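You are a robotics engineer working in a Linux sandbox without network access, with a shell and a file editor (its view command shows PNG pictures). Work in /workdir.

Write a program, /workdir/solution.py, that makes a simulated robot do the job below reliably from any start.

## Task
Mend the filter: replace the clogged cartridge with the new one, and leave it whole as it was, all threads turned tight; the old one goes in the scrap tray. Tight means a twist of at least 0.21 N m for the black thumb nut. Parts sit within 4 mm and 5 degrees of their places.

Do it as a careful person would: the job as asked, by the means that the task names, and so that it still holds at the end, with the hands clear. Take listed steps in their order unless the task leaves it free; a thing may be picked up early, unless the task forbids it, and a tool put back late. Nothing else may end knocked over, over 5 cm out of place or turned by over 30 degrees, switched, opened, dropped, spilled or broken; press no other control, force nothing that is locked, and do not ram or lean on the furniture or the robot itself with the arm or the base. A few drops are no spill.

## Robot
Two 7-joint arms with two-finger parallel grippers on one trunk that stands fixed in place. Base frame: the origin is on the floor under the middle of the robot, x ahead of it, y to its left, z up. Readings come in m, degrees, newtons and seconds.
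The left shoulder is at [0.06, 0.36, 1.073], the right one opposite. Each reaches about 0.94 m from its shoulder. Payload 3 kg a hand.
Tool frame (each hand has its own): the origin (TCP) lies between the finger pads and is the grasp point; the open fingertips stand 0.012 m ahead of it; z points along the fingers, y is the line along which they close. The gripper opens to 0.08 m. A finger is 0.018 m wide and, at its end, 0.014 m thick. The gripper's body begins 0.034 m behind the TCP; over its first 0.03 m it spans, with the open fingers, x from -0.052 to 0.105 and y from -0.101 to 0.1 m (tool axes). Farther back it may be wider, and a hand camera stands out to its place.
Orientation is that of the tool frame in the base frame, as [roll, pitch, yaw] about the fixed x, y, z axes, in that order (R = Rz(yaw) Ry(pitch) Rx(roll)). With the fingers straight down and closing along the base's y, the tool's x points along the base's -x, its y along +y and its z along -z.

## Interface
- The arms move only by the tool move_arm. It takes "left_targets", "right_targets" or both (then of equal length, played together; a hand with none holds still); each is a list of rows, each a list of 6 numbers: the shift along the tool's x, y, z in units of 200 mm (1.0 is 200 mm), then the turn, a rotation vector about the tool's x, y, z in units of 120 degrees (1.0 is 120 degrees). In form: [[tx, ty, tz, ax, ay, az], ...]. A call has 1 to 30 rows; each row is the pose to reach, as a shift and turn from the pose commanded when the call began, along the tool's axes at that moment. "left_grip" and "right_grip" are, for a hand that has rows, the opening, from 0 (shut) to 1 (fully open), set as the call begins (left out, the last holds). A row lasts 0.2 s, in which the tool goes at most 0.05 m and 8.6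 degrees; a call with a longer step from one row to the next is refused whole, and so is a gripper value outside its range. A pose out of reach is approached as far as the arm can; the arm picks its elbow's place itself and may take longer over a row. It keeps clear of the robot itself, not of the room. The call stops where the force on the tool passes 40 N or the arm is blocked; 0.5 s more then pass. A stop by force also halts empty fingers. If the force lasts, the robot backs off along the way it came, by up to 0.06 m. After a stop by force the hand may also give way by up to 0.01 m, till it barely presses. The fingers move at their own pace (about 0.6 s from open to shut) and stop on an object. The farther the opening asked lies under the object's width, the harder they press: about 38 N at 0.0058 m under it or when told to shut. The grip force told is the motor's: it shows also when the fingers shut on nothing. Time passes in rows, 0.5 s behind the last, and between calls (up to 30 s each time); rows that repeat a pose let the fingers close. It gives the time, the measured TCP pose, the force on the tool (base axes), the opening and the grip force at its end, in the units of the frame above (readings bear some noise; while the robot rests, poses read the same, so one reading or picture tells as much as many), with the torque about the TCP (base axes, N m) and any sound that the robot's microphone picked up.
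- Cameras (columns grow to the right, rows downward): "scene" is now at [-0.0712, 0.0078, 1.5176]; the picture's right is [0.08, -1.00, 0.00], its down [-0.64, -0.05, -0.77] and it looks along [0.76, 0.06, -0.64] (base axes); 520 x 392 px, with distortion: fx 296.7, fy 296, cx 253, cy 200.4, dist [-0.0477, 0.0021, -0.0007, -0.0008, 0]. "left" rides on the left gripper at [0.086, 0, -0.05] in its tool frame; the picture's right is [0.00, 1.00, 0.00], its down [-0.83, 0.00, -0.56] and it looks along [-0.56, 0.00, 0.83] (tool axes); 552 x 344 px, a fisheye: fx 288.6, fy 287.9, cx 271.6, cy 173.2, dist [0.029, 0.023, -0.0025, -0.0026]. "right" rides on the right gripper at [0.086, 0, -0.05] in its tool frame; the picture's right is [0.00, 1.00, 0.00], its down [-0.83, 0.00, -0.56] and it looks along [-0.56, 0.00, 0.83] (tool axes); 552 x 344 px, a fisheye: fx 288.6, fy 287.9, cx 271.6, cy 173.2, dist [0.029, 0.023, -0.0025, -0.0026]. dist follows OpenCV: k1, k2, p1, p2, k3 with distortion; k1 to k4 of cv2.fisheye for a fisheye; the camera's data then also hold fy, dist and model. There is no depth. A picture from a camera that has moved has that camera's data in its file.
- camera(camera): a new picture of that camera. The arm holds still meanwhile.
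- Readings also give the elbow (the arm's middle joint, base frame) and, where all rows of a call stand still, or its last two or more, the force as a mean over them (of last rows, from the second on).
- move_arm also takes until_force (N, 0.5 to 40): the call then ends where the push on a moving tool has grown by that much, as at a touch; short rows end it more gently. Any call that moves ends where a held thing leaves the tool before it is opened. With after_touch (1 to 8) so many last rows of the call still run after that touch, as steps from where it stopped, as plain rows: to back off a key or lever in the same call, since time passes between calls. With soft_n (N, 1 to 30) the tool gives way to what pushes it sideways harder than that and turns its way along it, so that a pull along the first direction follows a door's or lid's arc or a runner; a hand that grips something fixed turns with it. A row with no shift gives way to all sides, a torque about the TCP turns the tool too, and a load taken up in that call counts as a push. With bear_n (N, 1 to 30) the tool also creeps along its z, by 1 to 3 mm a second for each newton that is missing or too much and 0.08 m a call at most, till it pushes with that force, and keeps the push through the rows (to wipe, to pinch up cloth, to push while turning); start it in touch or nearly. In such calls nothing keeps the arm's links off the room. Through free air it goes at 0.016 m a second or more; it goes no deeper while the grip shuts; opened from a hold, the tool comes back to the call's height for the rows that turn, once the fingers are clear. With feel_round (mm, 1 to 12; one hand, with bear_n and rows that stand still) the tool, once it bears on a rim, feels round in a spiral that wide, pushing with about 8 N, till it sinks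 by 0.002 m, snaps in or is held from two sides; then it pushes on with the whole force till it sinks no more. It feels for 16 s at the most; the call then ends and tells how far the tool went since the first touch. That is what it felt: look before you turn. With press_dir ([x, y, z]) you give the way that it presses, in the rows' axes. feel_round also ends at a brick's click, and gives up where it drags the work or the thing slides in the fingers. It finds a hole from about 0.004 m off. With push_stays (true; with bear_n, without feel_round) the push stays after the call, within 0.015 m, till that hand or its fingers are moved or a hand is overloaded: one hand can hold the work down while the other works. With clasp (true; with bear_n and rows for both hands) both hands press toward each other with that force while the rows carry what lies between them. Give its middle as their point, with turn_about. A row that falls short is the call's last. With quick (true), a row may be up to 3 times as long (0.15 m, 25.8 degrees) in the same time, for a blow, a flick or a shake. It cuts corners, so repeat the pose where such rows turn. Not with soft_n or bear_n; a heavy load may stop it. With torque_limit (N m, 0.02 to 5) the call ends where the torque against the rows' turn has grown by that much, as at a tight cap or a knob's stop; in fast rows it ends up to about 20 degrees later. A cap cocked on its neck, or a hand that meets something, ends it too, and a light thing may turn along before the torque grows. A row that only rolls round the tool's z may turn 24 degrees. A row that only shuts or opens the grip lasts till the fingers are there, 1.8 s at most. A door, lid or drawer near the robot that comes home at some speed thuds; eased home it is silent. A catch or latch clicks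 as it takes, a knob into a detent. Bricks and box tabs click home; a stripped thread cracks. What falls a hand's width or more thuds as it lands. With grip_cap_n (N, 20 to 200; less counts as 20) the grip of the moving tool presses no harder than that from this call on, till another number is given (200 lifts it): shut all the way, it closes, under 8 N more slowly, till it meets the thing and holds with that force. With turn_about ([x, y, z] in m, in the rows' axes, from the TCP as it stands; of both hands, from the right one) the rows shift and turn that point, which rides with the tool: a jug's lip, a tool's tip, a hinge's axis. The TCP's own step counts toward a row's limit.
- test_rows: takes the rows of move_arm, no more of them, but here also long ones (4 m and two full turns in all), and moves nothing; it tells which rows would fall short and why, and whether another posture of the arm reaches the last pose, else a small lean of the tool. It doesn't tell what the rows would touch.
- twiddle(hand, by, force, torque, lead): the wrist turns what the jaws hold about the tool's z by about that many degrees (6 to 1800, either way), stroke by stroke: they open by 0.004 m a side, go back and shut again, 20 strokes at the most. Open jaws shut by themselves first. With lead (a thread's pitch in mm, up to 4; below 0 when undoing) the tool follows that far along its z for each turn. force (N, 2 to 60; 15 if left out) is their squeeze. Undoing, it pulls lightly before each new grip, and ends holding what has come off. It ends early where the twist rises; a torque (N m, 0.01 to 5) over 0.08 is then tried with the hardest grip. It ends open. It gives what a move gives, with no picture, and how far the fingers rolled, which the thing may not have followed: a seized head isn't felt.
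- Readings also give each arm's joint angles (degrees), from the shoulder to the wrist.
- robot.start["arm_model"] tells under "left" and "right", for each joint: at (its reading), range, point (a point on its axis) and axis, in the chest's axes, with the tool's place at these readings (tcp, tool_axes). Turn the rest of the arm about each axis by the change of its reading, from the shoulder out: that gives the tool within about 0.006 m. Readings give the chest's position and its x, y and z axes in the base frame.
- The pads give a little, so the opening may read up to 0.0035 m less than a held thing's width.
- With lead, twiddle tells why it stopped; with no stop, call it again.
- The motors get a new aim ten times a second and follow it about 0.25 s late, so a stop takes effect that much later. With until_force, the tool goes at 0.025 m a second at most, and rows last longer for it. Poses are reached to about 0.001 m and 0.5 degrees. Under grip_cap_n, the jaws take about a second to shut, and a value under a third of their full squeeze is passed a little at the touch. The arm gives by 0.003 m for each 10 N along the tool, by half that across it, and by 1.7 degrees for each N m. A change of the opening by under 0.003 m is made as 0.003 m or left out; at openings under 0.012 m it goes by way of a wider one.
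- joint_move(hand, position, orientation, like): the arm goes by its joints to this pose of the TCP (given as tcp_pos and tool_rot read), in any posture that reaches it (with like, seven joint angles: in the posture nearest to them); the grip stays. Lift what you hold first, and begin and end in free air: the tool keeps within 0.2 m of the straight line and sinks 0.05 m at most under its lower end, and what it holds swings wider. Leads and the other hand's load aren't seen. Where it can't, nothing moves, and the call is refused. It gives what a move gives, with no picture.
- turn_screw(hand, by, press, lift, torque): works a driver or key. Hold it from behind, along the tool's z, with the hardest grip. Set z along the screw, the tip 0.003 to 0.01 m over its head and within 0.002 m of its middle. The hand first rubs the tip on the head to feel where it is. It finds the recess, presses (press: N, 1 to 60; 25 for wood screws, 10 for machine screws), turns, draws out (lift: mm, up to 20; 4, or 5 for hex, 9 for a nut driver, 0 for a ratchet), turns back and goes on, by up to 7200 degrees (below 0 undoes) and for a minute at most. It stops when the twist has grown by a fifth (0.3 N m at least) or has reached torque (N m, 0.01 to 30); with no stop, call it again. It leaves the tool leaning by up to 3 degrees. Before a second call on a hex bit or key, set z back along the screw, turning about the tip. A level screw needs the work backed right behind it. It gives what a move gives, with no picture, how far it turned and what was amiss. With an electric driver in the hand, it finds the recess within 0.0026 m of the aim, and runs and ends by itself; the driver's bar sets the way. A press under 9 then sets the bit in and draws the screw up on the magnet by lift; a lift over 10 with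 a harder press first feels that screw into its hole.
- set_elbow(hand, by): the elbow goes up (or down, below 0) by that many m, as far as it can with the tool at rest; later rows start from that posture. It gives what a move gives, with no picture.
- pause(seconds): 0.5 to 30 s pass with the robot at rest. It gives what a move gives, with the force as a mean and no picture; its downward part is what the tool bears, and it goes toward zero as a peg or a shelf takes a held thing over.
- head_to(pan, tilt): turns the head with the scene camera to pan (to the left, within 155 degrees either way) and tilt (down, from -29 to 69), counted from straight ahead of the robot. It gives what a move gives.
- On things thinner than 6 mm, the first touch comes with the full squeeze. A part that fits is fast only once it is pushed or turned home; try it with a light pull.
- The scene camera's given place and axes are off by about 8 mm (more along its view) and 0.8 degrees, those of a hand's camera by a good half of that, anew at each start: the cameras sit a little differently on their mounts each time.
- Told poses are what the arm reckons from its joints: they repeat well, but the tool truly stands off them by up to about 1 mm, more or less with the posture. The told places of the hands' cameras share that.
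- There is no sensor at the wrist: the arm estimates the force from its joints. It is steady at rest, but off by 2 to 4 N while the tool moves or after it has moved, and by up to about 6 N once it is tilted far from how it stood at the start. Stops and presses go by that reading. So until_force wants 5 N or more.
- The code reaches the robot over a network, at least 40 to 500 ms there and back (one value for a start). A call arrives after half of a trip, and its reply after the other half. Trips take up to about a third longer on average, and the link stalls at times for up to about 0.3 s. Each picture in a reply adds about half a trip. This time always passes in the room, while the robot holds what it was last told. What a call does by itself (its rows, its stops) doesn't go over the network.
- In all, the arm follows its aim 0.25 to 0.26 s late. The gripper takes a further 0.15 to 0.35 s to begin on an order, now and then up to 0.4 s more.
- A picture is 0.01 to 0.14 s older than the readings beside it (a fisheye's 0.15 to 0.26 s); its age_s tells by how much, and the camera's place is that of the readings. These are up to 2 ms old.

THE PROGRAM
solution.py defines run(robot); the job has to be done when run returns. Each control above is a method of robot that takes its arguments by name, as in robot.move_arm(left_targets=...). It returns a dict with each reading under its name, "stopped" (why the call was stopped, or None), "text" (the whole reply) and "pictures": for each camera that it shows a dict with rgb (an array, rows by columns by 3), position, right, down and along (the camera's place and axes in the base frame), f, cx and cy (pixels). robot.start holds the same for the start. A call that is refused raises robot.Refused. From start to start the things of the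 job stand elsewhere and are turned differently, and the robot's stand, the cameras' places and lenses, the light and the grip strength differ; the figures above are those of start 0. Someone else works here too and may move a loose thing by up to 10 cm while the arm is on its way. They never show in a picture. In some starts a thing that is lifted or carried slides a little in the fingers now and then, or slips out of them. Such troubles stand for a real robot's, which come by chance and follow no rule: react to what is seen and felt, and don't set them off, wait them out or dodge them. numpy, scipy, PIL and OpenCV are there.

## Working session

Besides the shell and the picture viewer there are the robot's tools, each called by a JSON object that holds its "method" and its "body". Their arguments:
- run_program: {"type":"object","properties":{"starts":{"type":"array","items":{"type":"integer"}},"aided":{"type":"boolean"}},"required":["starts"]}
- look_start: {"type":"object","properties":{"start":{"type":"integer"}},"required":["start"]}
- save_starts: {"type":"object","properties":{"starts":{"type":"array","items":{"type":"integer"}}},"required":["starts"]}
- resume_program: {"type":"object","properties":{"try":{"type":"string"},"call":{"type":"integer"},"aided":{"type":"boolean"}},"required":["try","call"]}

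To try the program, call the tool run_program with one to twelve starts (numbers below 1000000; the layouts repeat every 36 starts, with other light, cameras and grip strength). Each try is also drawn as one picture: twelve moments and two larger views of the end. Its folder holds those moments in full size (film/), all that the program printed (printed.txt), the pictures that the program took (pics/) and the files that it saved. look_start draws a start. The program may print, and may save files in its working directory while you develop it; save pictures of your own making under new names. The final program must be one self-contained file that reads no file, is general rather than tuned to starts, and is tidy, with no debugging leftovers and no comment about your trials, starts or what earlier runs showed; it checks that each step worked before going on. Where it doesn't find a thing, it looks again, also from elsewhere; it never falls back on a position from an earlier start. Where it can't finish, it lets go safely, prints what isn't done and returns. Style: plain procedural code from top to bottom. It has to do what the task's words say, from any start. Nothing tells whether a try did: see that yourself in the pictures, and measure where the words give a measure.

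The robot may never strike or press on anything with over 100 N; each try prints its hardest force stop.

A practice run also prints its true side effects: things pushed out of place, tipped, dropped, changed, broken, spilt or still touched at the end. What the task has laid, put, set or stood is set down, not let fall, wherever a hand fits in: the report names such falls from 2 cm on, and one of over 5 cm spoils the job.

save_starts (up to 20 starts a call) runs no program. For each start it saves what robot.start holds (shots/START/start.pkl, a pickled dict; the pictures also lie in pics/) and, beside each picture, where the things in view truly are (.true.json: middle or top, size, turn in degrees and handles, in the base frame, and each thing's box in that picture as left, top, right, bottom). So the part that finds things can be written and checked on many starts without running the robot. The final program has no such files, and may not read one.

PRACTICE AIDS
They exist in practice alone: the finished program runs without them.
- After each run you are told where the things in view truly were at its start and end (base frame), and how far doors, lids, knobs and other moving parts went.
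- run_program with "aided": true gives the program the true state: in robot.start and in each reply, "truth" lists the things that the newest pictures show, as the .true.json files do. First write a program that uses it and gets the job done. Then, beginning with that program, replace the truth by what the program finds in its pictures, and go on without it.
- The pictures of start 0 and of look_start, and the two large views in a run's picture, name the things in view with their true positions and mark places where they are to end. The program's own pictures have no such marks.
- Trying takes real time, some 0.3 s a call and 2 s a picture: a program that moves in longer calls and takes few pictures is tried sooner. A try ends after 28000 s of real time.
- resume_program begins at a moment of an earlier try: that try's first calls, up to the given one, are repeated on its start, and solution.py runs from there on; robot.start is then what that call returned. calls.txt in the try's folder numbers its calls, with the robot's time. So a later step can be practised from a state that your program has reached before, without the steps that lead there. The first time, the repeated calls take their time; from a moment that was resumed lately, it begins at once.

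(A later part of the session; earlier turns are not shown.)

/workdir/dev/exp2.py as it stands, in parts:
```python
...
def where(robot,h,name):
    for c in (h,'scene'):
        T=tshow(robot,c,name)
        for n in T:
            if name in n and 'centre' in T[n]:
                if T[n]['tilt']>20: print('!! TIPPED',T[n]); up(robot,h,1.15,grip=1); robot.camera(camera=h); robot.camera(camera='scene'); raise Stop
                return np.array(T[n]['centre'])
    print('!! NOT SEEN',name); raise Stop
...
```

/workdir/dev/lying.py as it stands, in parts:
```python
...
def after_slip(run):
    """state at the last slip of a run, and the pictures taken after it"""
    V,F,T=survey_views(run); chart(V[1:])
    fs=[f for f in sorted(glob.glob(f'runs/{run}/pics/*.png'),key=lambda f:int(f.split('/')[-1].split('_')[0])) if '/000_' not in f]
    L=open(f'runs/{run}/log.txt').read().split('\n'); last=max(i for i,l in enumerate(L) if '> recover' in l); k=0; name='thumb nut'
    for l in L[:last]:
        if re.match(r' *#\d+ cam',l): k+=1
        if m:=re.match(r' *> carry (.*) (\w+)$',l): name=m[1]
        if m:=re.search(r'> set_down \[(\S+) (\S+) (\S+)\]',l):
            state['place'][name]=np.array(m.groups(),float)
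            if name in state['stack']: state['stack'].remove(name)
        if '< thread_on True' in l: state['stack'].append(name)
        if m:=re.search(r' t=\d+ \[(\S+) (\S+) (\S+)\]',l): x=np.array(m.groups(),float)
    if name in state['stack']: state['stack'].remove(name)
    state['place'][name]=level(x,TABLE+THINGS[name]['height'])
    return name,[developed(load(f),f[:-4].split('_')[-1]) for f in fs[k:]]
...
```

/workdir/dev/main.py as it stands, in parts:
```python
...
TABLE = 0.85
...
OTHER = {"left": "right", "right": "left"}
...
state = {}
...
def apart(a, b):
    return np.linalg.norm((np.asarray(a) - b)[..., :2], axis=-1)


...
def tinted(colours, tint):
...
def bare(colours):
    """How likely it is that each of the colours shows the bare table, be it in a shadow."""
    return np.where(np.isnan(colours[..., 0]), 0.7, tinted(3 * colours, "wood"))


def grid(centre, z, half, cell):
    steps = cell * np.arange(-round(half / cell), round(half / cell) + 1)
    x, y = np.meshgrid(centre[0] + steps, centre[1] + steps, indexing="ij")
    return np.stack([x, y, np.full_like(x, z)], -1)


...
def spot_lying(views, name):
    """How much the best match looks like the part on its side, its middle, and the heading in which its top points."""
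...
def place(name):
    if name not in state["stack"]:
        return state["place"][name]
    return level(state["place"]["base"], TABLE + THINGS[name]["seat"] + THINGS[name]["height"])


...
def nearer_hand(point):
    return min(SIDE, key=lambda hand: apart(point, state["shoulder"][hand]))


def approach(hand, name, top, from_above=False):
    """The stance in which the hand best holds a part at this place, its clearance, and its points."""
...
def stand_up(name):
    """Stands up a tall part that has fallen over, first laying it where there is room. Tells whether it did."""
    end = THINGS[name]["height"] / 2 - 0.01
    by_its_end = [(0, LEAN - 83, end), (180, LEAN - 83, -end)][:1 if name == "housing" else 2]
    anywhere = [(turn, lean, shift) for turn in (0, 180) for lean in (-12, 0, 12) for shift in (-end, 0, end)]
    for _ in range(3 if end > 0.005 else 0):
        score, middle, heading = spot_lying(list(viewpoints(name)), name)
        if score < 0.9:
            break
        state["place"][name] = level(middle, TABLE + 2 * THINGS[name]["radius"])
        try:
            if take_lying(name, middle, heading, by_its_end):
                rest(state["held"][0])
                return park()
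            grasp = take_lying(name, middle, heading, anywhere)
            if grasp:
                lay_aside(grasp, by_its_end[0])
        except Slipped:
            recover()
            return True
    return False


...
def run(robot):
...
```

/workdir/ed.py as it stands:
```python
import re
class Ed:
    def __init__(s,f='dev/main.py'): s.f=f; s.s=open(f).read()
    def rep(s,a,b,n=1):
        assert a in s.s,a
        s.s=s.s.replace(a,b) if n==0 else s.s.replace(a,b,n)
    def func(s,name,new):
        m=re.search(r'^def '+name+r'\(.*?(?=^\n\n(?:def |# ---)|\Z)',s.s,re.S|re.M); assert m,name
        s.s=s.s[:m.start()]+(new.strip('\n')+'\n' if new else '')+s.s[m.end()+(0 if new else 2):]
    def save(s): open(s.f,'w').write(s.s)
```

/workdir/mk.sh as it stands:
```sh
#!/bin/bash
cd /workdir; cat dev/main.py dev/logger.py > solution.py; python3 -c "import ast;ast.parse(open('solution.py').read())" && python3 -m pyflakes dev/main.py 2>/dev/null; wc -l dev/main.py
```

{"method": "run_program", "body": {"starts": [0,4,6,9,11,16,23,28], "aided": true}}

```text
start 0: the program ran to its end; ended at 459 s after 140 calls; force stops 0; side effects: none; picture: runs/022_start0/film.png
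truly, at the start (base frame, m): new cartridge middle [0.807, -0.16, 0.876], turned -47.0 degrees; black carbon block middle [0.754, -0.024, 0.946], turned -45.0 degrees; blue sealing disc middle [0.754, -0.024, 0.972], turned -45.0 degrees; clear filter housing middle [0.754, -0.024, 0.929], turned -45.0 degrees; black thumb nut middle [0.754, -0.024, 0.993], turned -45.0 degrees; clogged cartridge middle [0.754, -0.024, 0.9], turned -45.0 degrees; filter scrap top [0.627, 0.153, 0.854], turned -45.0 degrees; scrap tray middle [0.627, 0.153, 0.863], turned -45.0 degrees; water filter base middle [0.754, -0.024, 0.925], turned -45.0 degrees
truly, at the end (base frame, m): new cartridge middle [0.807, -0.16, 0.876], turned -47.0 degrees; black carbon block middle [0.754, -0.024, 0.946], turned -45.0 degrees; blue sealing disc middle [0.754, -0.024, 0.972], turned -45.0 degrees; clear filter housing middle [0.889, -0.109, 0.905], turned -72.0 degrees; black thumb nut middle [0.664, -0.085, 0.859], turned -105.0 degrees; clogged cartridge middle [0.754, -0.024, 0.9], turned -45.0 degrees; filter scrap top [0.627, 0.153, 0.854], turned -45.0 degrees; scrap tray middle [0.627, 0.153, 0.863], turned -45.0 degrees
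truly, parts that move: top beach drawer slides from 0 (shut) to 290 (open) mm: 0 at the start, 0 to 0 on the way, 0 at the end; second beach drawer slides from 0 (shut) to 290 (open) mm: 0 at the start, 0 to 0 on the way, 0 at the end; water bottle pump slides from 0 (shut) to 22 (open) mm: -0 at the start, -0 to -0 on the way, -0 at the end; top table linen drawer slides from 0 (shut) to 290 (open) mm: 0 at the start, 0 to 0 on the way, 0 at the end
The housing slipped out of the fingers.
The housing slipped out of the fingers.
The filter is not mended: the housing could not be brought to its place. On the rod: clogged cartridge, carbon block, sealing disc.

start 4: the program ran to its end; ended at 898 s after 401 calls; force stops 0; side effects: none; picture: runs/022_start4/film.png
truly, at the start (base frame, m): new cartridge middle [0.639, -0.256, 0.876], turned 155.0 degrees; black carbon block middle [0.716, -0.05, 0.946], turned -90.0 degrees; blue sealing disc middle [0.716, -0.05, 0.972], turned -90.0 degrees; clear filter housing middle [0.716, -0.05, 0.929], turned -90.0 degrees; black thumb nut middle [0.716, -0.05, 0.993], turned -90.0 degrees; clogged cartridge middle [0.716, -0.05, 0.9], turned -90.0 degrees; filter scrap top [0.751, 0.165, 0.854], turned -90.0 degrees; scrap tray middle [0.751, 0.165, 0.863], turned -90.0 degrees; water bottle with pump middle [0.798, -0.52, 1.09], turned -90.0 degrees; water filter base middle [0.716, -0.05, 0.925], turned -90.0 degrees
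truly, at the end (base frame, m): new cartridge middle [0.716, -0.049, 0.9], turned 170.0 degrees; black carbon block middle [0.716, -0.05, 0.946], turned 120.0 degrees; blue sealing disc middle [0.716, -0.05, 0.972], turned -87.0 degrees; clear filter housing middle [0.716, -0.049, 0.929], turned -90.0 degrees; black thumb nut middle [0.716, -0.05, 1.001], turned -119.0 degrees; clogged cartridge middle [0.75, 0.165, 0.88], turned 111.0 degrees; filter scrap top [0.751, 0.165, 0.854], turned -90.0 degrees; water bottle with pump middle [0.798, -0.52, 1.09], turned -90.0 degrees; water bottle pump middle [0.836, -0.52, 1.365], slid to -0.0 (shut 0.0, open 0.022); scrap tray middle [0.751, 0.165, 0.863], turned -90.0 degrees
truly, parts that move: top beach drawer slides from 0 (shut) to 290 (open) mm: 0 at the start, 0 to 0 on the way, 0 at the end; top table linen drawer slides from 0 (shut) to 290 (open) mm: 0 at the start, 0 to 0 on the way, 0 at the end; second beach drawer slides from 0 (shut) to 290 (open) mm: 0 at the start, 0 to 0 on the way, 0 at the end; water bottle pump slides from 0 (shut) to 22 (open) mm: -0 at the start, -0 to -0 on the way, -0 at the end
The carbon block slipped out of the fingers.
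The clogged cartridge slipped out of the fingers.
The filter is mended.

start 6: the program ran to its end; ended at 939 s after 385 calls; force stops 0; side effects: none; picture: runs/022_start6/film.png
truly, at the start (base frame, m): new cartridge middle [0.688, -0.082, 0.876], turned -48.0 degrees; black carbon block middle [0.766, 0.05, 0.946], turned -90.0 degrees; blue sealing disc middle [0.766, 0.05, 0.972], turned -90.0 degrees; clear filter housing middle [0.766, 0.05, 0.929], turned -90.0 degrees; black thumb nut middle [0.766, 0.05, 0.993], turned -90.0 degrees; clogged cartridge middle [0.766, 0.05, 0.9], turned -90.0 degrees; filter scrap top [0.801, 0.265, 0.854], turned -90.0 degrees; scrap tray middle [0.801, 0.265, 0.863], turned -90.0 degrees
truly, at the end (base frame, m): new cartridge middle [0.767, 0.05, 0.9], turned -48.0 degrees; black carbon block middle [0.766, 0.05, 0.946], turned 59.0 degrees; clear filter housing middle [0.767, 0.05, 0.929], turned -90.0 degrees; black thumb nut middle [0.766, 0.05, 1.001], turned -14.0 degrees; clogged cartridge middle [0.799, 0.266, 0.88], turned 75.0 degrees; filter scrap top [0.801, 0.265, 0.854], turned -90.0 degrees; water bottle with pump middle [0.848, -0.42, 1.09], turned -90.0 degrees; scrap tray middle [0.801, 0.265, 0.863], turned -90.0 degrees; water bottle pump middle [0.886, -0.42, 1.365], slid to -0.0 (shut 0.0, open 0.022)
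truly, parts that move: top beach drawer slides from 0 (shut) to 290 (open) mm: 0 at the start, 0 to 0 on the way, 0 at the end; second beach drawer slides from 0 (shut) to 290 (open) mm: 0 at the start, 0 to 0 on the way, 0 at the end; top table linen drawer slides from 0 (shut) to 290 (open) mm: 0 at the start, 0 to 0 on the way, 0 at the end; water bottle pump slides from 0 (shut) to 22 (open) mm: -0 at the start, -0 to -0 on the way, -0 at the end
The carbon block slipped out of the fingers.
The clogged cartridge slipped out of the fingers.
The filter is mended.

start 9: the program ran to its end; ended at 446 s after 142 calls; force stops 0; side effects: filter housing on the floor; picture: runs/022_start9/film.png
truly, at the start (base frame, m): new cartridge middle [0.672, -0.042, 0.876], turned 98.0 degrees; black carbon block middle [0.766, 0.1, 0.946], turned -90.0 degrees; blue sealing disc middle [0.766, 0.1, 0.972], turned -90.0 degrees; clear filter housing middle [0.766, 0.1, 0.929], turned -90.0 degrees; black thumb nut middle [0.766, 0.1, 0.993], turned -90.0 degrees; clogged cartridge middle [0.766, 0.1, 0.9], turned -90.0 degrees; filter scrap top [0.801, 0.315, 0.854], turned -90.0 degrees; water bottle with pump middle [0.848, -0.37, 1.09], turned -90.0 degrees
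truly, at the end (base frame, m): new cartridge middle [0.672, -0.042, 0.876], turned 98.0 degrees; black carbon block middle [0.766, 0.1, 0.946], turned -90.0 degrees; blue sealing disc middle [0.766, 0.1, 0.972], turned -90.0 degrees; clear filter housing middle [0.399, -0.302, 0.029], turned 148.0 degrees; black thumb nut middle [0.662, 0.04, 0.859], turned 68.0 degrees; clogged cartridge middle [0.766, 0.1, 0.9], turned -90.0 degrees; filter scrap top [0.801, 0.315, 0.854], turned -90.0 degrees; water bottle with pump middle [0.848, -0.37, 1.09], turned -90.0 degrees; scrap tray middle [0.801, 0.315, 0.863], turned -90.0 degrees
truly, parts that move: top beach drawer slides from 0 (shut) to 290 (open) mm: 0 at the start, 0 to 0 on the way, 0 at the end; second beach drawer slides from 0 (shut) to 290 (open) mm: 0 at the start, 0 to 0 on the way, 0 at the end; top table linen drawer slides from 0 (shut) to 290 (open) mm: 0 at the start, 0 to 0 on the way, -0 at the end; water bottle pump slides from 0 (shut) to 22 (open) mm: -0 at the start, -0 to -0 on the way, -0 at the end
The housing slipped out of the fingers.
The filter is not mended: the housing is not to be found where a hand can take it. On the rod: clogged cartridge, carbon block, sealing disc.

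start 11: the program ran to its end; ended at 943 s after 427 calls; force stops 0; side effects: none; picture: runs/022_start11/film.png
truly, at the start (base frame, m): new cartridge middle [0.665, -0.085, 0.876], turned 138.0 degrees; black carbon block middle [0.716, 0.1, 0.946], turned -90.0 degrees; blue sealing disc middle [0.716, 0.1, 0.972], turned -90.0 degrees; clear filter housing middle [0.716, 0.1, 0.929], turned -90.0 degrees; black thumb nut middle [0.716, 0.1, 0.993], turned -90.0 degrees; clogged cartridge middle [0.716, 0.1, 0.9], turned -90.0 degrees; filter scrap top [0.751, 0.315, 0.854], turned -90.0 degrees; water bottle with pump middle [0.798, -0.37, 1.09], turned -90.0 degrees; scrap tray middle [0.751, 0.315, 0.863], turned -90.0 degrees
truly, at the end (base frame, m): new cartridge middle [0.717, 0.1, 0.9], turned 155.0 degrees; black carbon block middle [0.717, 0.1, 0.946], turned 97.0 degrees; blue sealing disc middle [0.716, 0.1, 0.972], turned -102.0 degrees; clear filter housing middle [0.744, -0.235, 0.879], turned 117.0 degrees; black thumb nut middle [0.63, 0.047, 0.859], turned 44.0 degrees; clogged cartridge middle [0.749, 0.316, 0.88], turned 108.0 degrees; filter scrap top [0.751, 0.315, 0.854], turned -90.0 degrees; water bottle with pump middle [0.798, -0.37, 1.09], turned -90.0 degrees; scrap tray middle [0.751, 0.315, 0.863], turned -90.0 degrees; water bottle pump middle [0.836, -0.37, 1.365], slid to -0.0 (shut 0.0, open 0.022)
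truly, parts that move: top beach drawer slides from 0 (shut) to 290 (open) mm: 0 at the start, 0 to 0 on the way, 0 at the end; second beach drawer slides from 0 (shut) to 290 (open) mm: 0 at the start, 0 to 0 on the way, 0 at the end; top table linen drawer slides from 0 (shut) to 290 (open) mm: 0 at the start, 0 to 0 on the way, 0 at the end; water bottle pump slides from 0 (shut) to 22 (open) mm: -0 at the start, -0 to -0 on the way, -0 at the end
The sealing disc slipped out of the fingers.
The carbon block slipped out of the fingers.
The clogged cartridge slipped out of the fingers.
The housing slipped out of the fingers.
The filter is not mended: the housing is not to be found where a hand can take it. On the rod: new cartridge, carbon block, sealing disc.

start 16: the program ran to its end; ended at 1050 s after 498 calls; force stops 0; side effects: none; picture: runs/022_start16/film.png
truly, at the start (base frame, m): new cartridge middle [0.652, -0.186, 0.876], turned -165.0 degrees; black carbon block middle [0.716, -0.05, 0.946], turned -90.0 degrees; blue sealing disc middle [0.716, -0.05, 0.972], turned -90.0 degrees; clear filter housing middle [0.716, -0.05, 0.929], turned -90.0 degrees; black thumb nut middle [0.716, -0.05, 0.993], turned -90.0 degrees; clogged cartridge middle [0.716, -0.05, 0.9], turned -90.0 degrees; filter scrap top [0.751, 0.165, 0.854], turned -90.0 degrees; scrap tray middle [0.751, 0.165, 0.863], turned -90.0 degrees
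truly, at the end (base frame, m): new cartridge middle [0.717, -0.05, 0.9], turned -156.0 degrees; black carbon block middle [0.717, -0.05, 0.946], turned 122.0 degrees; blue sealing disc middle [0.716, -0.05, 0.972], turned -83.0 degrees; clear filter housing middle [0.717, -0.051, 0.929], turned -56.0 degrees; black thumb nut middle [0.716, -0.05, 1.001], turned -160.0 degrees; clogged cartridge middle [0.749, 0.163, 0.88], turned -80.0 degrees; filter scrap top [0.751, 0.165, 0.854], turned -90.0 degrees; water bottle with pump middle [0.798, -0.52, 1.09], turned -90.0 degrees; water bottle pump middle [0.836, -0.52, 1.365], slid to -0.0 (shut 0.0, open 0.022); scrap tray middle [0.751, 0.165, 0.863], turned -90.0 degrees
truly, parts that move: top beach drawer slides from 0 (shut) to 290 (open) mm: 0 at the start, 0 to 0 on the way, 0 at the end; top table linen drawer slides from 0 (shut) to 290 (open) mm: 0 at the start, 0 to 0 on the way, 0 at the end; second table linen drawer slides from 0 (shut) to 290 (open) mm: 0 at the start, 0 to 0 on the way, 0 at the end; second beach drawer slides from 0 (shut) to 290 (open) mm: 0 at the start, 0 to 0 on the way, 0 at the end; water bottle pump slides from 0 (shut) to 22 (open) mm: -0 at the start, -0 to -0 on the way, -0 at the end
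The housing slipped out of the fingers.
The carbon block slipped out of the fingers.
The clogged cartridge slipped out of the fingers.
The filter is mended.

start 23: the program ran to its end; ended at 1207 s after 554 calls; force stops 0; side effects: none; picture: runs/022_start23/film.png
truly, at the start (base frame, m): new cartridge middle [0.699, -0.238, 0.876], turned 58.0 degrees; black carbon block middle [0.716, -0.05, 0.946], turned -90.0 degrees; blue sealing disc middle [0.716, -0.05, 0.972], turned -90.0 degrees; clear filter housing middle [0.716, -0.05, 0.929], turned -90.0 degrees; black thumb nut middle [0.716, -0.05, 0.993], turned -90.0 degrees; clogged cartridge middle [0.716, -0.05, 0.9], turned -90.0 degrees; filter scrap top [0.751, 0.165, 0.854], turned -90.0 degrees; water bottle with pump middle [0.798, -0.52, 1.09], turned -90.0 degrees; scrap tray middle [0.751, 0.165, 0.863], turned -90.0 degrees; water filter base middle [0.716, -0.05, 0.925], turned -90.0 degrees
truly, at the end (base frame, m): new cartridge middle [0.717, -0.05, 0.9], turned -22.0 degrees; black carbon block middle [0.716, -0.05, 0.946], turned -90.0 degrees; blue sealing disc middle [0.716, -0.05, 0.972], turned -89.0 degrees; clear filter housing middle [0.716, -0.051, 0.929], turned -120.0 degrees; black thumb nut middle [0.716, -0.05, 1.001], turned -104.0 degrees; clogged cartridge middle [0.748, 0.165, 0.88], turned 107.0 degrees; filter scrap top [0.751, 0.165, 0.854], turned -90.0 degrees; water bottle with pump middle [0.798, -0.52, 1.09], turned -90.0 degrees; water bottle pump middle [0.836, -0.52, 1.365], slid to -0.0 (shut 0.0, open 0.022); scrap tray middle [0.751, 0.165, 0.863], turned -90.0 degrees
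truly, parts that move: top beach drawer slides from 0 (shut) to 290 (open) mm: 0 at the start, 0 to 0 on the way, 0 at the end; top table linen drawer slides from 0 (shut) to 290 (open) mm: 0 at the start, 0 to 0 on the way, 0 at the end; second beach drawer slides from 0 (shut) to 290 (open) mm: 0 at the start, 0 to 0 on the way, 0 at the end; water bottle pump slides from 0 (shut) to 22 (open) mm: -0 at the start, -0 to -0 on the way, -0 at the end; second table linen drawer slides from 0 (shut) to 290 (open) mm: 0 at the start, 0 to 0 on the way, 0 at the end
The clogged cartridge slipped out of the fingers.
The new cartridge slipped out of the fingers.
The housing slipped out of the fingers.
The filter is mended.

start 28: the program ran to its end; ended at 1042 s after 504 calls; force stops 0; side effects: none; picture: runs/022_start28/film.png
truly, at the start (base frame, m): new cartridge middle [0.782, -0.143, 0.876], turned -158.0 degrees; black carbon block middle [0.716, 0.05, 0.946], turned -90.0 degrees; blue sealing disc middle [0.716, 0.05, 0.972], turned -90.0 degrees; clear filter housing middle [0.716, 0.05, 0.929], turned -90.0 degrees; black thumb nut middle [0.716, 0.05, 0.993], turned -90.0 degrees; clogged cartridge middle [0.716, 0.05, 0.9], turned -90.0 degrees; filter scrap top [0.751, 0.265, 0.854], turned -90.0 degrees; scrap tray middle [0.751, 0.265, 0.863], turned -90.0 degrees; water filter base middle [0.716, 0.05, 0.925], turned -90.0 degrees
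truly, at the end (base frame, m): new cartridge middle [0.717, 0.05, 0.9], turned -138.0 degrees; black carbon block middle [0.717, 0.049, 0.946], turned 56.0 degrees; clear filter housing middle [0.717, 0.05, 0.929], turned -86.0 degrees; black thumb nut middle [0.716, 0.05, 1.001], turned 17.0 degrees; clogged cartridge middle [0.75, 0.265, 0.88], turned -76.0 degrees; filter scrap top [0.751, 0.265, 0.854], turned -90.0 degrees; water bottle with pump middle [0.798, -0.42, 1.09], turned -90.0 degrees; scrap tray middle [0.751, 0.265, 0.863], turned -90.0 degrees; water bottle pump middle [0.836, -0.42, 1.365], slid to -0.0 (shut 0.0, open 0.022)
truly, parts that move: water bottle pump slides from 0 (shut) to 22 (open) mm: -0 at the start, -0 to -0 on the way, -0 at the end; top beach drawer slides from 0 (shut) to 290 (open) mm: 0 at the start, 0 to 0 on the way, 0 at the end; second beach drawer slides from 0 (shut) to 290 (open) mm: 0 at the start, 0 to 0 on the way, 0 at the end; top table linen drawer slides from 0 (shut) to 290 (open) mm: 0 at the start, 0 to 0 on the way, 0 at the end; second table linen drawer slides from 0 (shut) to 290 (open) mm: 0 at the start, 0 to 0 on the way, 0 at the end
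The housing slipped out of the fingers.
The clogged cartridge slipped out of the fingers.
The carbon block slipped out of the fingers.
The filter is mended.
```

```bash
cd /workdir; for r in runs/022_*; do echo "== $r: $(grep -c EMU $r/log.txt) emu, lay $(grep -c '> lay_aside' $r/log.txt), up $(grep -c '< stand_up True' $r/log.txt), fail $(grep -c '< stand_up False' $r/log.txt), recover $(grep -c '> recover' $r/log.txt), gripF $(grep -c '< grip False' $r/log.txt)"; grep -h "EMU" $r/log.txt | cut -c1-80 | tr '\n' ' '; echo; done; python3 lg.py 022_start0 v 68 140 | grep -v "parking_place\|None$" | cut -c1-125 | head -60
```

```text
== runs/022_start0: 1 emu, lay 0, up 0, fail 0, recover 2, gripF 0
 EMU housing ([136, -85, 55], 'tilt', 0, 'yaw', -72.0) 
== runs/022_start11: 2 emu, lay 0, up 2, fail 1, recover 4, gripF 0
 EMU carbon block ([-67, 195, 20], 'tilt', 90, 'yaw', -41.0)  EMU clogged cartridge ([-76, 182, 20], 'tilt', 90, 'yaw', -33.0) 
== runs/022_start16: 3 emu, lay 1, up 3, fail 0, recover 3, gripF 0
 EMU housing ([48, -169, 29], 'tilt', 90, 'yaw', -111.0)  EMU carbon block ([-100, 188, 20], 'tilt', 90, 'yaw', 12.0)  EMU clogged cartridge ([0, 0, 50], 'tilt', 0, 'yaw', -90.0) 
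== runs/022_start23: 3 emu, lay 1, up 3, fail 0, recover 3, gripF 0
 EMU clogged cartridge ([-92, 54, 20], 'tilt', 90, 'yaw', -79.0)  EMU new cartridge ([-9, -129, 20], 'tilt', 90, 'yaw', 55.0)  EMU housing ([24, -110, 29], 'tilt', 90, 'yaw', -91.0) 
== runs/022_start28: 3 emu, lay 1, up 3, fail 0, recover 3, gripF 0
 EMU housing ([-71, -174, 29], 'tilt', 90, 'yaw', -105.0)  EMU clogged cartridge ([-85, 167, 20], 'tilt', 90, 'yaw', -52.0)  EMU carbon block ([-69, 160, 20], 'tilt', 90, 'yaw', -65.0) 
== runs/022_start4: 2 emu, lay 0, up 2, fail 0, recover 2, gripF 0
 EMU carbon block ([-99, 186, 20], 'tilt', 90, 'yaw', -62.0)  EMU clogged cartridge ([-86, 58, 20], 'tilt', 90, 'yaw', -71.0) 
== runs/022_start6: 2 emu, lay 0, up 2, fail 0, recover 2, gripF 0
 EMU carbon block ([-64, 171, 20], 'tilt', 90, 'yaw', -66.0)  EMU clogged cartridge ([-25, 123, 20], 'tilt', 90, 'yaw', -62.0) 
== runs/022_start9: 1 emu, lay 0, up 0, fail 1, recover 1, gripF 0
 EMU housing ([-459, -344, -821], 'tilt', 90, 'yaw', -32.0) 
  = spot base [0.7529 -0.0237 0.8675] err(-1.1 0.3)
  > grip right housing [0.7529 -0.0237 0.9840] [0.7499 -0.0236 0.9670] [-1.1238 57.0000 0.0000] #69 t327
  < grip True
 < take True
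  #75 mv R rows=19 t=339 [0.7494 -0.0236 1.0510] h-1.6 l56.6 gap47.3  F [2,-1,0] STOP:r11 the held thing left the tooleasured
 ! lift Slipped() #75 t339
 > recover #75 t339
 > take housing 0.015 #77 t342
  = spot base [0.7527 -0.0236 0.8675] err(-1.3 0.4)
  > grip right housing [0.7527 -0.0236 0.9840] [0.7497 -0.0235 0.9670] [-1.1044 57.0000 0.0000] #83 t353
  < grip True
 < take True
 EMU housing ([136,-85,55],'tilt',0,'yaw',-72.0) #95 t376
 > recover #95 t376
  = spot housing [0.8879 -0.1084 0.9600] err(-1.1 0.6)
 > take housing 0.015 #99 t378
  = spot housing [0.8871 -0.1101 0.9600] err(-1.9 -1.1)
 < take False
 > take housing 0.015 #106 t395
  = spot housing [0.8872 -0.1103 0.9600] err(-1.8 -1.3)
 < take False
 > take housing 0.015 #112 t406
  = spot housing [0.8872 -0.1103 0.9600] err(-1.8 -1.3)
 < take False
 > take housing 0.015 #119 t418
  = spot housing [0.8871 -0.1103 0.9600] err(-1.9 -1.3)
 < take False
 > take housing 0.015 #126 t431
  = spot housing [0.8875 -0.1104 0.9600] err(-1.5 -1.4)
 < take False
 > take housing 0.015 #133 t443
  = spot housing [0.8872 -0.1104 0.9600] err(-1.8 -1.4)
 < take False
! carry Stuck('the housing could not be brought to its place') #139 t455
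> give_up #139 t455
END t=459 #140 t459
```

```bash
cd /workdir && python3 lg.py 022_start11 n | grep -v "^ *#[0-9]* cam \w* *$" | awk '/carry disc park/{f=1} f' | grep -m1 -B7 -A12 "Slipped" | cut -c1-150; python3 lg.py f3_start29 v | awk '/carry new/{f=1} f' | grep -v parking_place | head -24 | cut -c1-120
```

```text
  #90 mv L rows=7 t=368 [0.7140 0.1000 1.0395] h4.9 l50.1 gap40.8  F [0,-1,-4]
 > park
  = parking_place disc [0.6564 0.2202 0.8620]
  > set_down [0.6564 0.2202 0.8620] 0.009
   #91 mv L rows=9 t=372 [0.6548 0.2202 1.0388] h2.3 l49.7 gap40.8  F [-1,-1,-3]
   #92 mv L rows=9 t=374 [0.6559 0.2208 0.8984] h1.8 l50.2 gap40.8  F [-1,-2,-1]
   #93 mv L rows=2 uf=9 t=376 [0.6547 0.2208 0.8816] h1.7 l50.2 gap1.0  F [-1,-1,-2] STOP:r2 the held thing left the tooleasured one
  ! set_down Slipped()
 ! park Slipped()
 > recover
  #94 mv L rows=1 grip=0.800 t=377 [0.6549 0.2207 0.8816] h1.7 l50.2 gap64.2  F [-1,-1,-2]
  #95 mv L rows=3 t=378 [0.6547 0.2201 0.9264] h1.7 l50.2 gap64.2  F [-1,-1,-4]
  #97 cam left   = spot disc [0.6574 0.2205 0.8620] err(0.4 -0.5)
 > take disc 0.015
  #98 mv L rows=11 t=383 [0.5197 0.4404 1.1102] h35.9 l57.0 gap64.2  F [0,-3,-2]
  #99 joint_move L position=(0.520,0.440,1.110) orientation=(180.000,-57.000,36.000) like=(-9,-29,-1,154) t=384 [0.5200 0.4404 1.1098] h35.8 l57.0 gap
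  #100 mv L rows=1 grip=0.800 t=384 [0.5200 0.4403 1.1100] h35.8 l57.0 gap64.2  F [0,-2,-2]
  #101 mv L rows=12 t=388 [0.6559 0.2204 0.8968] h1.9 l50.0 gap64.2  F [0,-1,-3]
  #103 cam left   = spot disc [0.6574 0.2205 0.8620] err(0.4 -0.5)
  > grip left disc [0.6574 0.2205 0.8620] [0.6554 0.2205 0.8680] [1.8438 50.0000 0.0000]
> carry new thread_on #126 t490
 > take new 0.015 #126 t490
  = spot new None
  > search new #131 t499
   = spot new None
   = spot new [0.7740 -0.1601 0.9020]
  < search True
 < take False
 > take new 0.015 #138 t510
  = spot new None
  > search new #141 t512
   = spot new None
   = spot new None
   = spot new None
   = spot new [0.7734 -0.1600 0.9020]
  < search True
 < take False
 > take new 0.015 #156 t535
  = spot new None
  > search new #159 t536
   = spot new None
   = spot new None
   = spot new None
   = spot new [0.7735 -0.1598 0.9020]
```

```bash
cd /workdir && grep -c "< take False" runs/0{08,09,10,12,14,18,19,21,22}_*/log.txt | grep -v ":0" | tr '\n' ' '; echo; grep -H "TRUTH" runs/0{08,09,10,12,14}_*/log.txt | grep -v "nut\|tilt [0-9][0-9]" | awk '{print}' | sed 's/runs.//; s/.log.txt: */ /' | cut -c1-130 | head -20; python3 lg.py 022_start0 n 96 106 | cut -c1-150;  python3 lg.py 022_start11 n | grep -v "^ *#[0-9]* cam \w* *$" | awk '/carry housing thread_on/{f=1} f' | grep -v "^ *#.*\(mv\|cam\)" | cut -c1-150 | head -40; grep -B1 -m3 "! .*Slipped" runs/022_start11/log.txt | tail -2 | cut -c1-150; grep "left the tool" runs/022_start11/log.txt | cut -c1-120
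```

```text
runs/009_start1/log.txt:1 runs/010_start24/log.txt:1 runs/012_start49/log.txt:4 runs/012_start54/log.txt:10 runs/012_start57/log.txt:8 runs/014_start87/log.txt:1 runs/014_start90/log.txt:5 runs/018_start109/log.txt:1 runs/018_start113/log.txt:1 runs/018_start114/log.txt:1 runs/018_start116/log.txt:1 runs/018_start117/log.txt:1 runs/018_start118/log.txt:1 runs/018_start119/log.txt:1 runs/018_start122/log.txt:1 runs/018_start126/log.txt:8 runs/021_start5/log.txt:3 runs/022_start0/log.txt:6 runs/022_start16/log.txt:1 runs/022_start23/log.txt:3 runs/022_start28/log.txt:1 
014_start87 TRUTH clear filter housing [0.7070 -0.3410 0.9050] -> [0.7020 -0.4190 0.9050] tilt 0
014_start90 TRUTH new cartridge [0.8700 -0.3160 0.8760] -> [0.8730 -0.3160 0.8780] tilt 7
  #96 mv R rows=1 grip=1.000 t=377 [0.9100 -0.1236 1.0125] h-11.5 l57.0 gap80.0  F [0,-1,1]
  #97 mv R rows=3 t=378 [0.9098 -0.1236 1.0576] h-11.5 l57.0 gap80.0  F [1,-1,0]
  #99 cam right   = spot housing [0.8879 -0.1084 0.9600] err(-1.1 0.6)
 > take housing 0.015
  #100 mv R rows=17 t=384 [0.5193 -0.4389 1.1098] h-35.9 l57.0 gap80.0  F [1,-2,0]
  #101 joint_move R position=(0.480,-0.440,1.110) orientation=(180.000,0.000,180.000) like=(-8,-23,-2,136) t=387 [0.4796 -0.4400 1.1098] h-180.3 l0.2 
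  #102 mv R rows=1 grip=1.000 t=388 [0.4796 -0.4403 1.1098] h-180.1 l0.2 gap80.0 Tz0.16 F [-2,-1,1]
  #103 mv R rows=19 t=393 [0.8634 -0.1253 1.0051] h-117.2 l-7.5 gap80.0 Tz0.12 F [0,0,0]  right hand out of reach,approached as far as the arm can: ro
  #105 cam right   = spot housing [0.8871 -0.1101 0.9600] err(-1.9 -1.1)
  #106 mv R rows=2 t=395 [0.8634 -0.1254 1.0047] h-117.2 l-7.4 gap80.0 Tz0.22 F [-2,0,0]  right hand out of reach,approached as far as the arm can: ro
 < take False
 > take housing 0.015
> carry housing thread_on
 > take housing 0.015
  #356 joint_move L position=(0.520,0.440,1.110) orientation=(180.000,-57.000,36.000) like=(-9,-29,-1,154) t=824 [0.5194 0.4401 1.1092] h35.8 l57.1 ga
  > grip right housing [0.7461 -0.0507 0.9600] [0.7431 -0.0505 0.9430] [-2.7358 57.0000 0.0000]
  < grip True
 < take True
 > lift
 > thread_on
  > aim_at_rod [8.0389 57.0000 0.0000]
   TRUTH black nut [0.6270 0.0250 0.8590] -> [0.6300 0.0500 0.8610] tilt 11
  ! aim_at_rod Slipped()
 ! thread_on Slipped()
 > recover
  > search housing
  < search False
  > stand_up housing
   < spot_lying (0.347,[0.7751 0.0782 0.8790],48)
  < stand_up False
  > search housing 0.600
  < search False
 ! recover Stuck('the housing is not to be found where a hand can take it')
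! carry Stuck('the housing is not to be found where a hand can take it')
> give_up
END t=943
   #365 mv R rows=14 t=840 [0.6369 0.0689 1.0866] h6.6 l56.9 gap0.0  F [1, -1, 0] J [15, 18, 26, 107, -88, 32, -80] STOP:stopped in row 11 (right hand
  ! aim_at_rod Slipped()
   #93 mv L rows=2 until_force=9 t=376 [0.6547 0.2208 0.8816] h1.7 l50.2 gap1.0  F [-1, -1, -2] J [-4, 23, 15, 122, -138
   #365 mv R rows=14 t=840 [0.6369 0.0689 1.0866] h6.6 l56.9 gap0.0  F [1, -1, 0] J [15, 18, 26, 107, -88, 32, -80] STOPgrep: runs/008_*/log.txt: No such file or directory
grep: runs/008_*/log.txt: No such file or directory
```

```bash
cd /workdir && cat > t.py <<'EOF'
from ed import Ed
e=Ed()
e.rep('''    step = min(step, 0.025) if state["held"] else step
''','')
e.rep('''    hands = [hand for hand in (own, OTHER[own]) if apart(top, state["shoulder"][hand]) < 0.84] or [nearer_hand(top)]
    ways = [(hand, *approach(hand, name, top, from_above)[:2]) for from_above in (False, True) for hand in hands]
''','''    options = [(hand, from_above) for from_above in (False, True) for hand in (own, OTHER[own])
               if apart(top, state["shoulder"][hand]) < (0.82 if from_above else 0.84)] + [(nearer_hand(top), False)]
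    ways = [(hand, *approach(hand, name, top, from_above)[:2]) for hand, from_above in options]
''')
e.rep('tops = grid(place(name), TABLE + radius, 0.24, 0.003)','tops = grid(place("base"), TABLE + radius, 0.48, 0.003)')
e.save()
EOF
python3 t.py; ./mk.sh; grep -h "< grip \[" runs/022_*/log.txt | sed 's/.*\] //' | tr '\n' ' '; echo; python3 t2.py 019_start140 020_start{9,24,2} 021_start{25,3} | cut -c1-100; python3 - <<'EOF'
import sys,os; os.chdir('/workdir'); sys.path.insert(0,'dev')
from lying import *
name,views=after_slip('022_start11'); t0=time.time(); print(name,len(views),spot_lying(views[-10:-5],name),time.time()-t0)
EOF
```

```text
1150 dev/main.py
err(0.3 -1.0 -0.3) err(0.1 0.1 0.1) err(0.7 0.2 1.4) err(19.5 136.6 160.7) err(-0.2 -0.3 0.5) err(0.0 -0.3 -0.7) err(-0.2 -1.2 -0.0) err(-0.1 -1.2 -0.0) err(0.1 0.3 -0.3) err(0.6 -0.5 0.4) err(0.7 -0.4 -0.1) err(0.8 0.6 -0.8) err(-0.8 -0.5 -0.3) err(-0.3 -0.2 -0.1) err(-0.3 -0.8 -0.2) err(0.1 -0.6 0.4) err(-0.6 -0.2 -0.1) err(0.4 -0.4 -0.3) err(0.4 -0.4 0.0) err(-0.6 -0.8 0.0) err(-0.8 -0.5 -0.5) err(0.3 -1.0 -0.2) err(0.3 -0.9 0.2) err(-0.2 -0.1 -0.4) err(-1.4 -0.3 0.1) err(-1.0 -0.3 0.5) err(-0.3 0.4 0.0) err(-0.6 0.7 -0.5) err(-1.6 -0.2 0.3) 
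019_start140 new c 2.57 [ 0.006 -0.123] 60 [('right', [180.0, -26.0, -0.016], -28), ('right', [180.0
020_start9 carbo 0.98 [-0.003  0.317] 252 [('left', [180.0, -26.0, -0.01], 15), ('left', [0.0, 0.0, 
020_start24 0.80
020_start2 0.71
021_start25 carbo 1.76 [-0.093  0.034] 192 [('left', [0.0, -26.0, 0.01], 17), ('left', [0.0, 0.0, 0.
021_start3 clogg 2.09 [-0.091  0.146] 192 [('left', [0.0, -26.0, 0.016], 6), ('left', [0.0, -20.0, 0
housing 16 (np.float64(1.7999948377609254), array([ 0.646, -0.275,  0.879]), 30) 0.6900069713592529
```

```bash
cd /workdir && cat > t.py <<'EOF'
from ed import Ed
e=Ed()
e.rep('''    """How likely it is that each of the colours shows the bare table, be it in a shadow."""
    return np.where(np.isnan(colours[..., 0]), 0.7, tinted(3 * colours, "wood"))''','''    """How likely it is that each colour shows the bare table, be it in a shadow. Behind the housing it is paler."""
    red, blue = colours[..., 0], colours[..., 2]
    return np.where(np.isnan(red), 0.7, tinted(3 * colours, "wood") & (blue < 0.45 * red))''')
e.rep('''            contrast = np.linalg.norm(body - np.fmax.reduce(beside, axis=1, keepdims=True), axis=2)
            total = total + score * np.tanh(np.nan_to_num(contrast) / 25).mean(1)
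''','''            total = total + score * (1 - bare(body).mean(1))
''')
e.save()
EOF
python3 t.py; cat > t2.py <<'EOF'
import sys; sys.path.insert(0,'dev')
from lying import *
from multiprocessing import Pool
def one(run):
    name,views=after_slip(run)
    views=[views[0]]+views[2:] if run=='019_start140' else views[-10:-5] if run.startswith('021') or run=='022_start11' else views[:5]
    t0=time.time(); sc,middle,heading=spot_lying(views,name)
    emu=[l for l in open(f'runs/{run}/log.txt') if 'EMU' in l]
    return f"{run} {name[:5]} {sc:.2f} {None if middle is None else (middle-place('base'))[:2]} {heading} {time.time()-t0:.0f}s {emu and emu[-1][emu[-1].rindex('(['):-1]}"
with Pool(2) as p: print('\n'.join(p.map(one,sys.argv[1:])))
EOF
python3 t2.py 019_start140 020_start{7,20,27,9,24,2,33} 021_start{10,25,3,17,1,19,21,5} 022_start11
```

```text
019_start140 new c 2.18 [ 0.006 -0.123] 60 33s []
020_start7 housi 1.97 [ 0.013 -0.138] 312 1s ([14, -140, 29], 'tilt', 90)
020_start20 housi 0.93 [ 0.087 -0.272] 96 1s ([79, -166, 29], 'tilt', 90)
020_start27 housi 0.48 [ 0.044 -0.14 ] 12 1s ([93, -62, 29], 'tilt', 90)
020_start9 carbo 0.84 [-0.005  0.315] 258 20s ([-137, 61, 20], 'tilt', 90)
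020_start24 carbo 0.62 [0.053 0.291] 42 21s []
020_start2 clogg 0.53 [0.054 0.316] 222 9s ([0, 0, 50], 'tilt', 0)
020_start33 housi 0.12 [ 0.26  -0.348] 294 1s ([-1, -2, 100], 'tilt', 7)
021_start10 clogg 2.16 [-0.09   0.147] 186 18s ([-90, 147, 20], 'tilt', 90, 'yaw', -84.0)
021_start25 carbo 1.63 [-0.093  0.034] 192 19s ([-95, 33, 20], 'tilt', 90, 'yaw', -73.0)
021_start3 clogg 2.17 [-0.09   0.144] 186 18s ([-93, 147, 20], 'tilt', 90, 'yaw', -82.0)
021_start17 carbo 3.39 [-0.091  0.06 ] 30 19s ([-90, 57, 20], 'tilt', 90, 'yaw', -59.0)
021_start1 housi 3.35 [-0.011 -0.291] 312 4s ([-10, -289, 29], 'tilt', 90, 'yaw', -141.0)
021_start19 housi 3.59 [-0.076 -0.36 ] 294 4s ([-74, -359, 29], 'tilt', 90, 'yaw', -161.0)
021_start21 housi 1.36 [-0.053 -0.341] 342 2s ([-37, -357, 28], 'tilt', 90, 'yaw', -111.0)
021_start5 housi 0.79 [ 0.08  -0.197] 324 2s ([96, -207, 29], 'tilt', 90, 'yaw', 68.0)
022_start11 housi 0.42 [-0.067 -0.381] 30 1s ([-76, 182, 20], 'tilt', 90, 'yaw', -33.0)
```

```bash
cd /workdir && sed -i 's/if score < 0.9:/if score < 1:/' dev/main.py && ./mk.sh && grep -n "^TOPPLE_P\|^SLIP_P" solution.py && cp dev/main.py dev/main_v4.py && cat anom.py | head -30
```

```text
1150 dev/main.py
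1183:SLIP_P = 0
1304:TOPPLE_P = 0
import sys,re,glob
for pat in sys.argv[1:]:
  for d in sorted(glob.glob('runs/'+pat+'*')):
    out=[];n=0;step='';w=[]
    for l in open(d+'/log.txt'):
        m=re.match(r' *#(\d+)',l)
        if m: n=int(m[1])
        s=l.strip()
        if re.match(r'> (carry|unscrew|tighten|survey)',s): step=re.sub(r'clogged cartridge','old',s[2:]).replace('carry ','').replace('new cartridge','new').replace('carbon ','').replace('sealing ','').replace('thumb ','').replace('thread_on','on')
        a=None
        if 'REFUSED' in s: a='REFUSED '+s[-80:]
        elif 'STOP:' in s and not re.search('changed by as much|come off|twist at the wrist',s): a='STOP '+s.split('STOP:')[1][:70]
        elif s.startswith('EMU'): a=s
        elif s.startswith('= spot') and n>40 and 'tray' not in s and (m:=re.search(r'err\((\S+) (\S+)\)',s)) and abs(float(m[1]))+abs(float(m[2]))>15: a=s
        elif 'feel_round' in s: a='feel'
        elif s.startswith('> search'): a=s[2:]
        elif re.match(r'< (take|set_down|thread_on|discard|aim_at_rod|withstands|tighten|in_tray) False',s): a=s[2:]
        elif s.startswith('! ') and 'Slipped' in s and not s.startswith('! thread'): a=s[2:]
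        elif s.startswith('TRUTH'):
            p=re.findall(r'\[(\S+) (\S+) (\S+)\]',s); dd=[round(1000*(float(b)-float(a))) for a,b in zip(*p)]
            if 'nut' not in s or abs(dd[0])+abs(dd[1])>3: a='TRUTH %s %s %s'%(s.split(' [')[0].split()[-1],dd,s.split('tilt')[1].strip())
        elif re.search('thud|crack|click',s): a='SOUND '+s[-50:]
        elif s.startswith('> take') and 'wanted' : pass
        if a: out.append(f'#{n}[{step}] {a}')
        if 'Tz' in s and 'rows=4 t=' in s and step.startswith('tighten') and 'gap3' in s: w.append(re.search(r'gap(\S+) Tz(\S+)',s).groups())
        if 'twiddle' in s and step.startswith('tighten'): w.append((re.search(r'rolled: (\S+)',s)[1].replace('.0',''),))
    print(d[5:],' '.join('/'.join(x) for x in w).replace('/0.','/.').replace('720 ','7 '))
    for o in out[:22]: print('    ',o)
```

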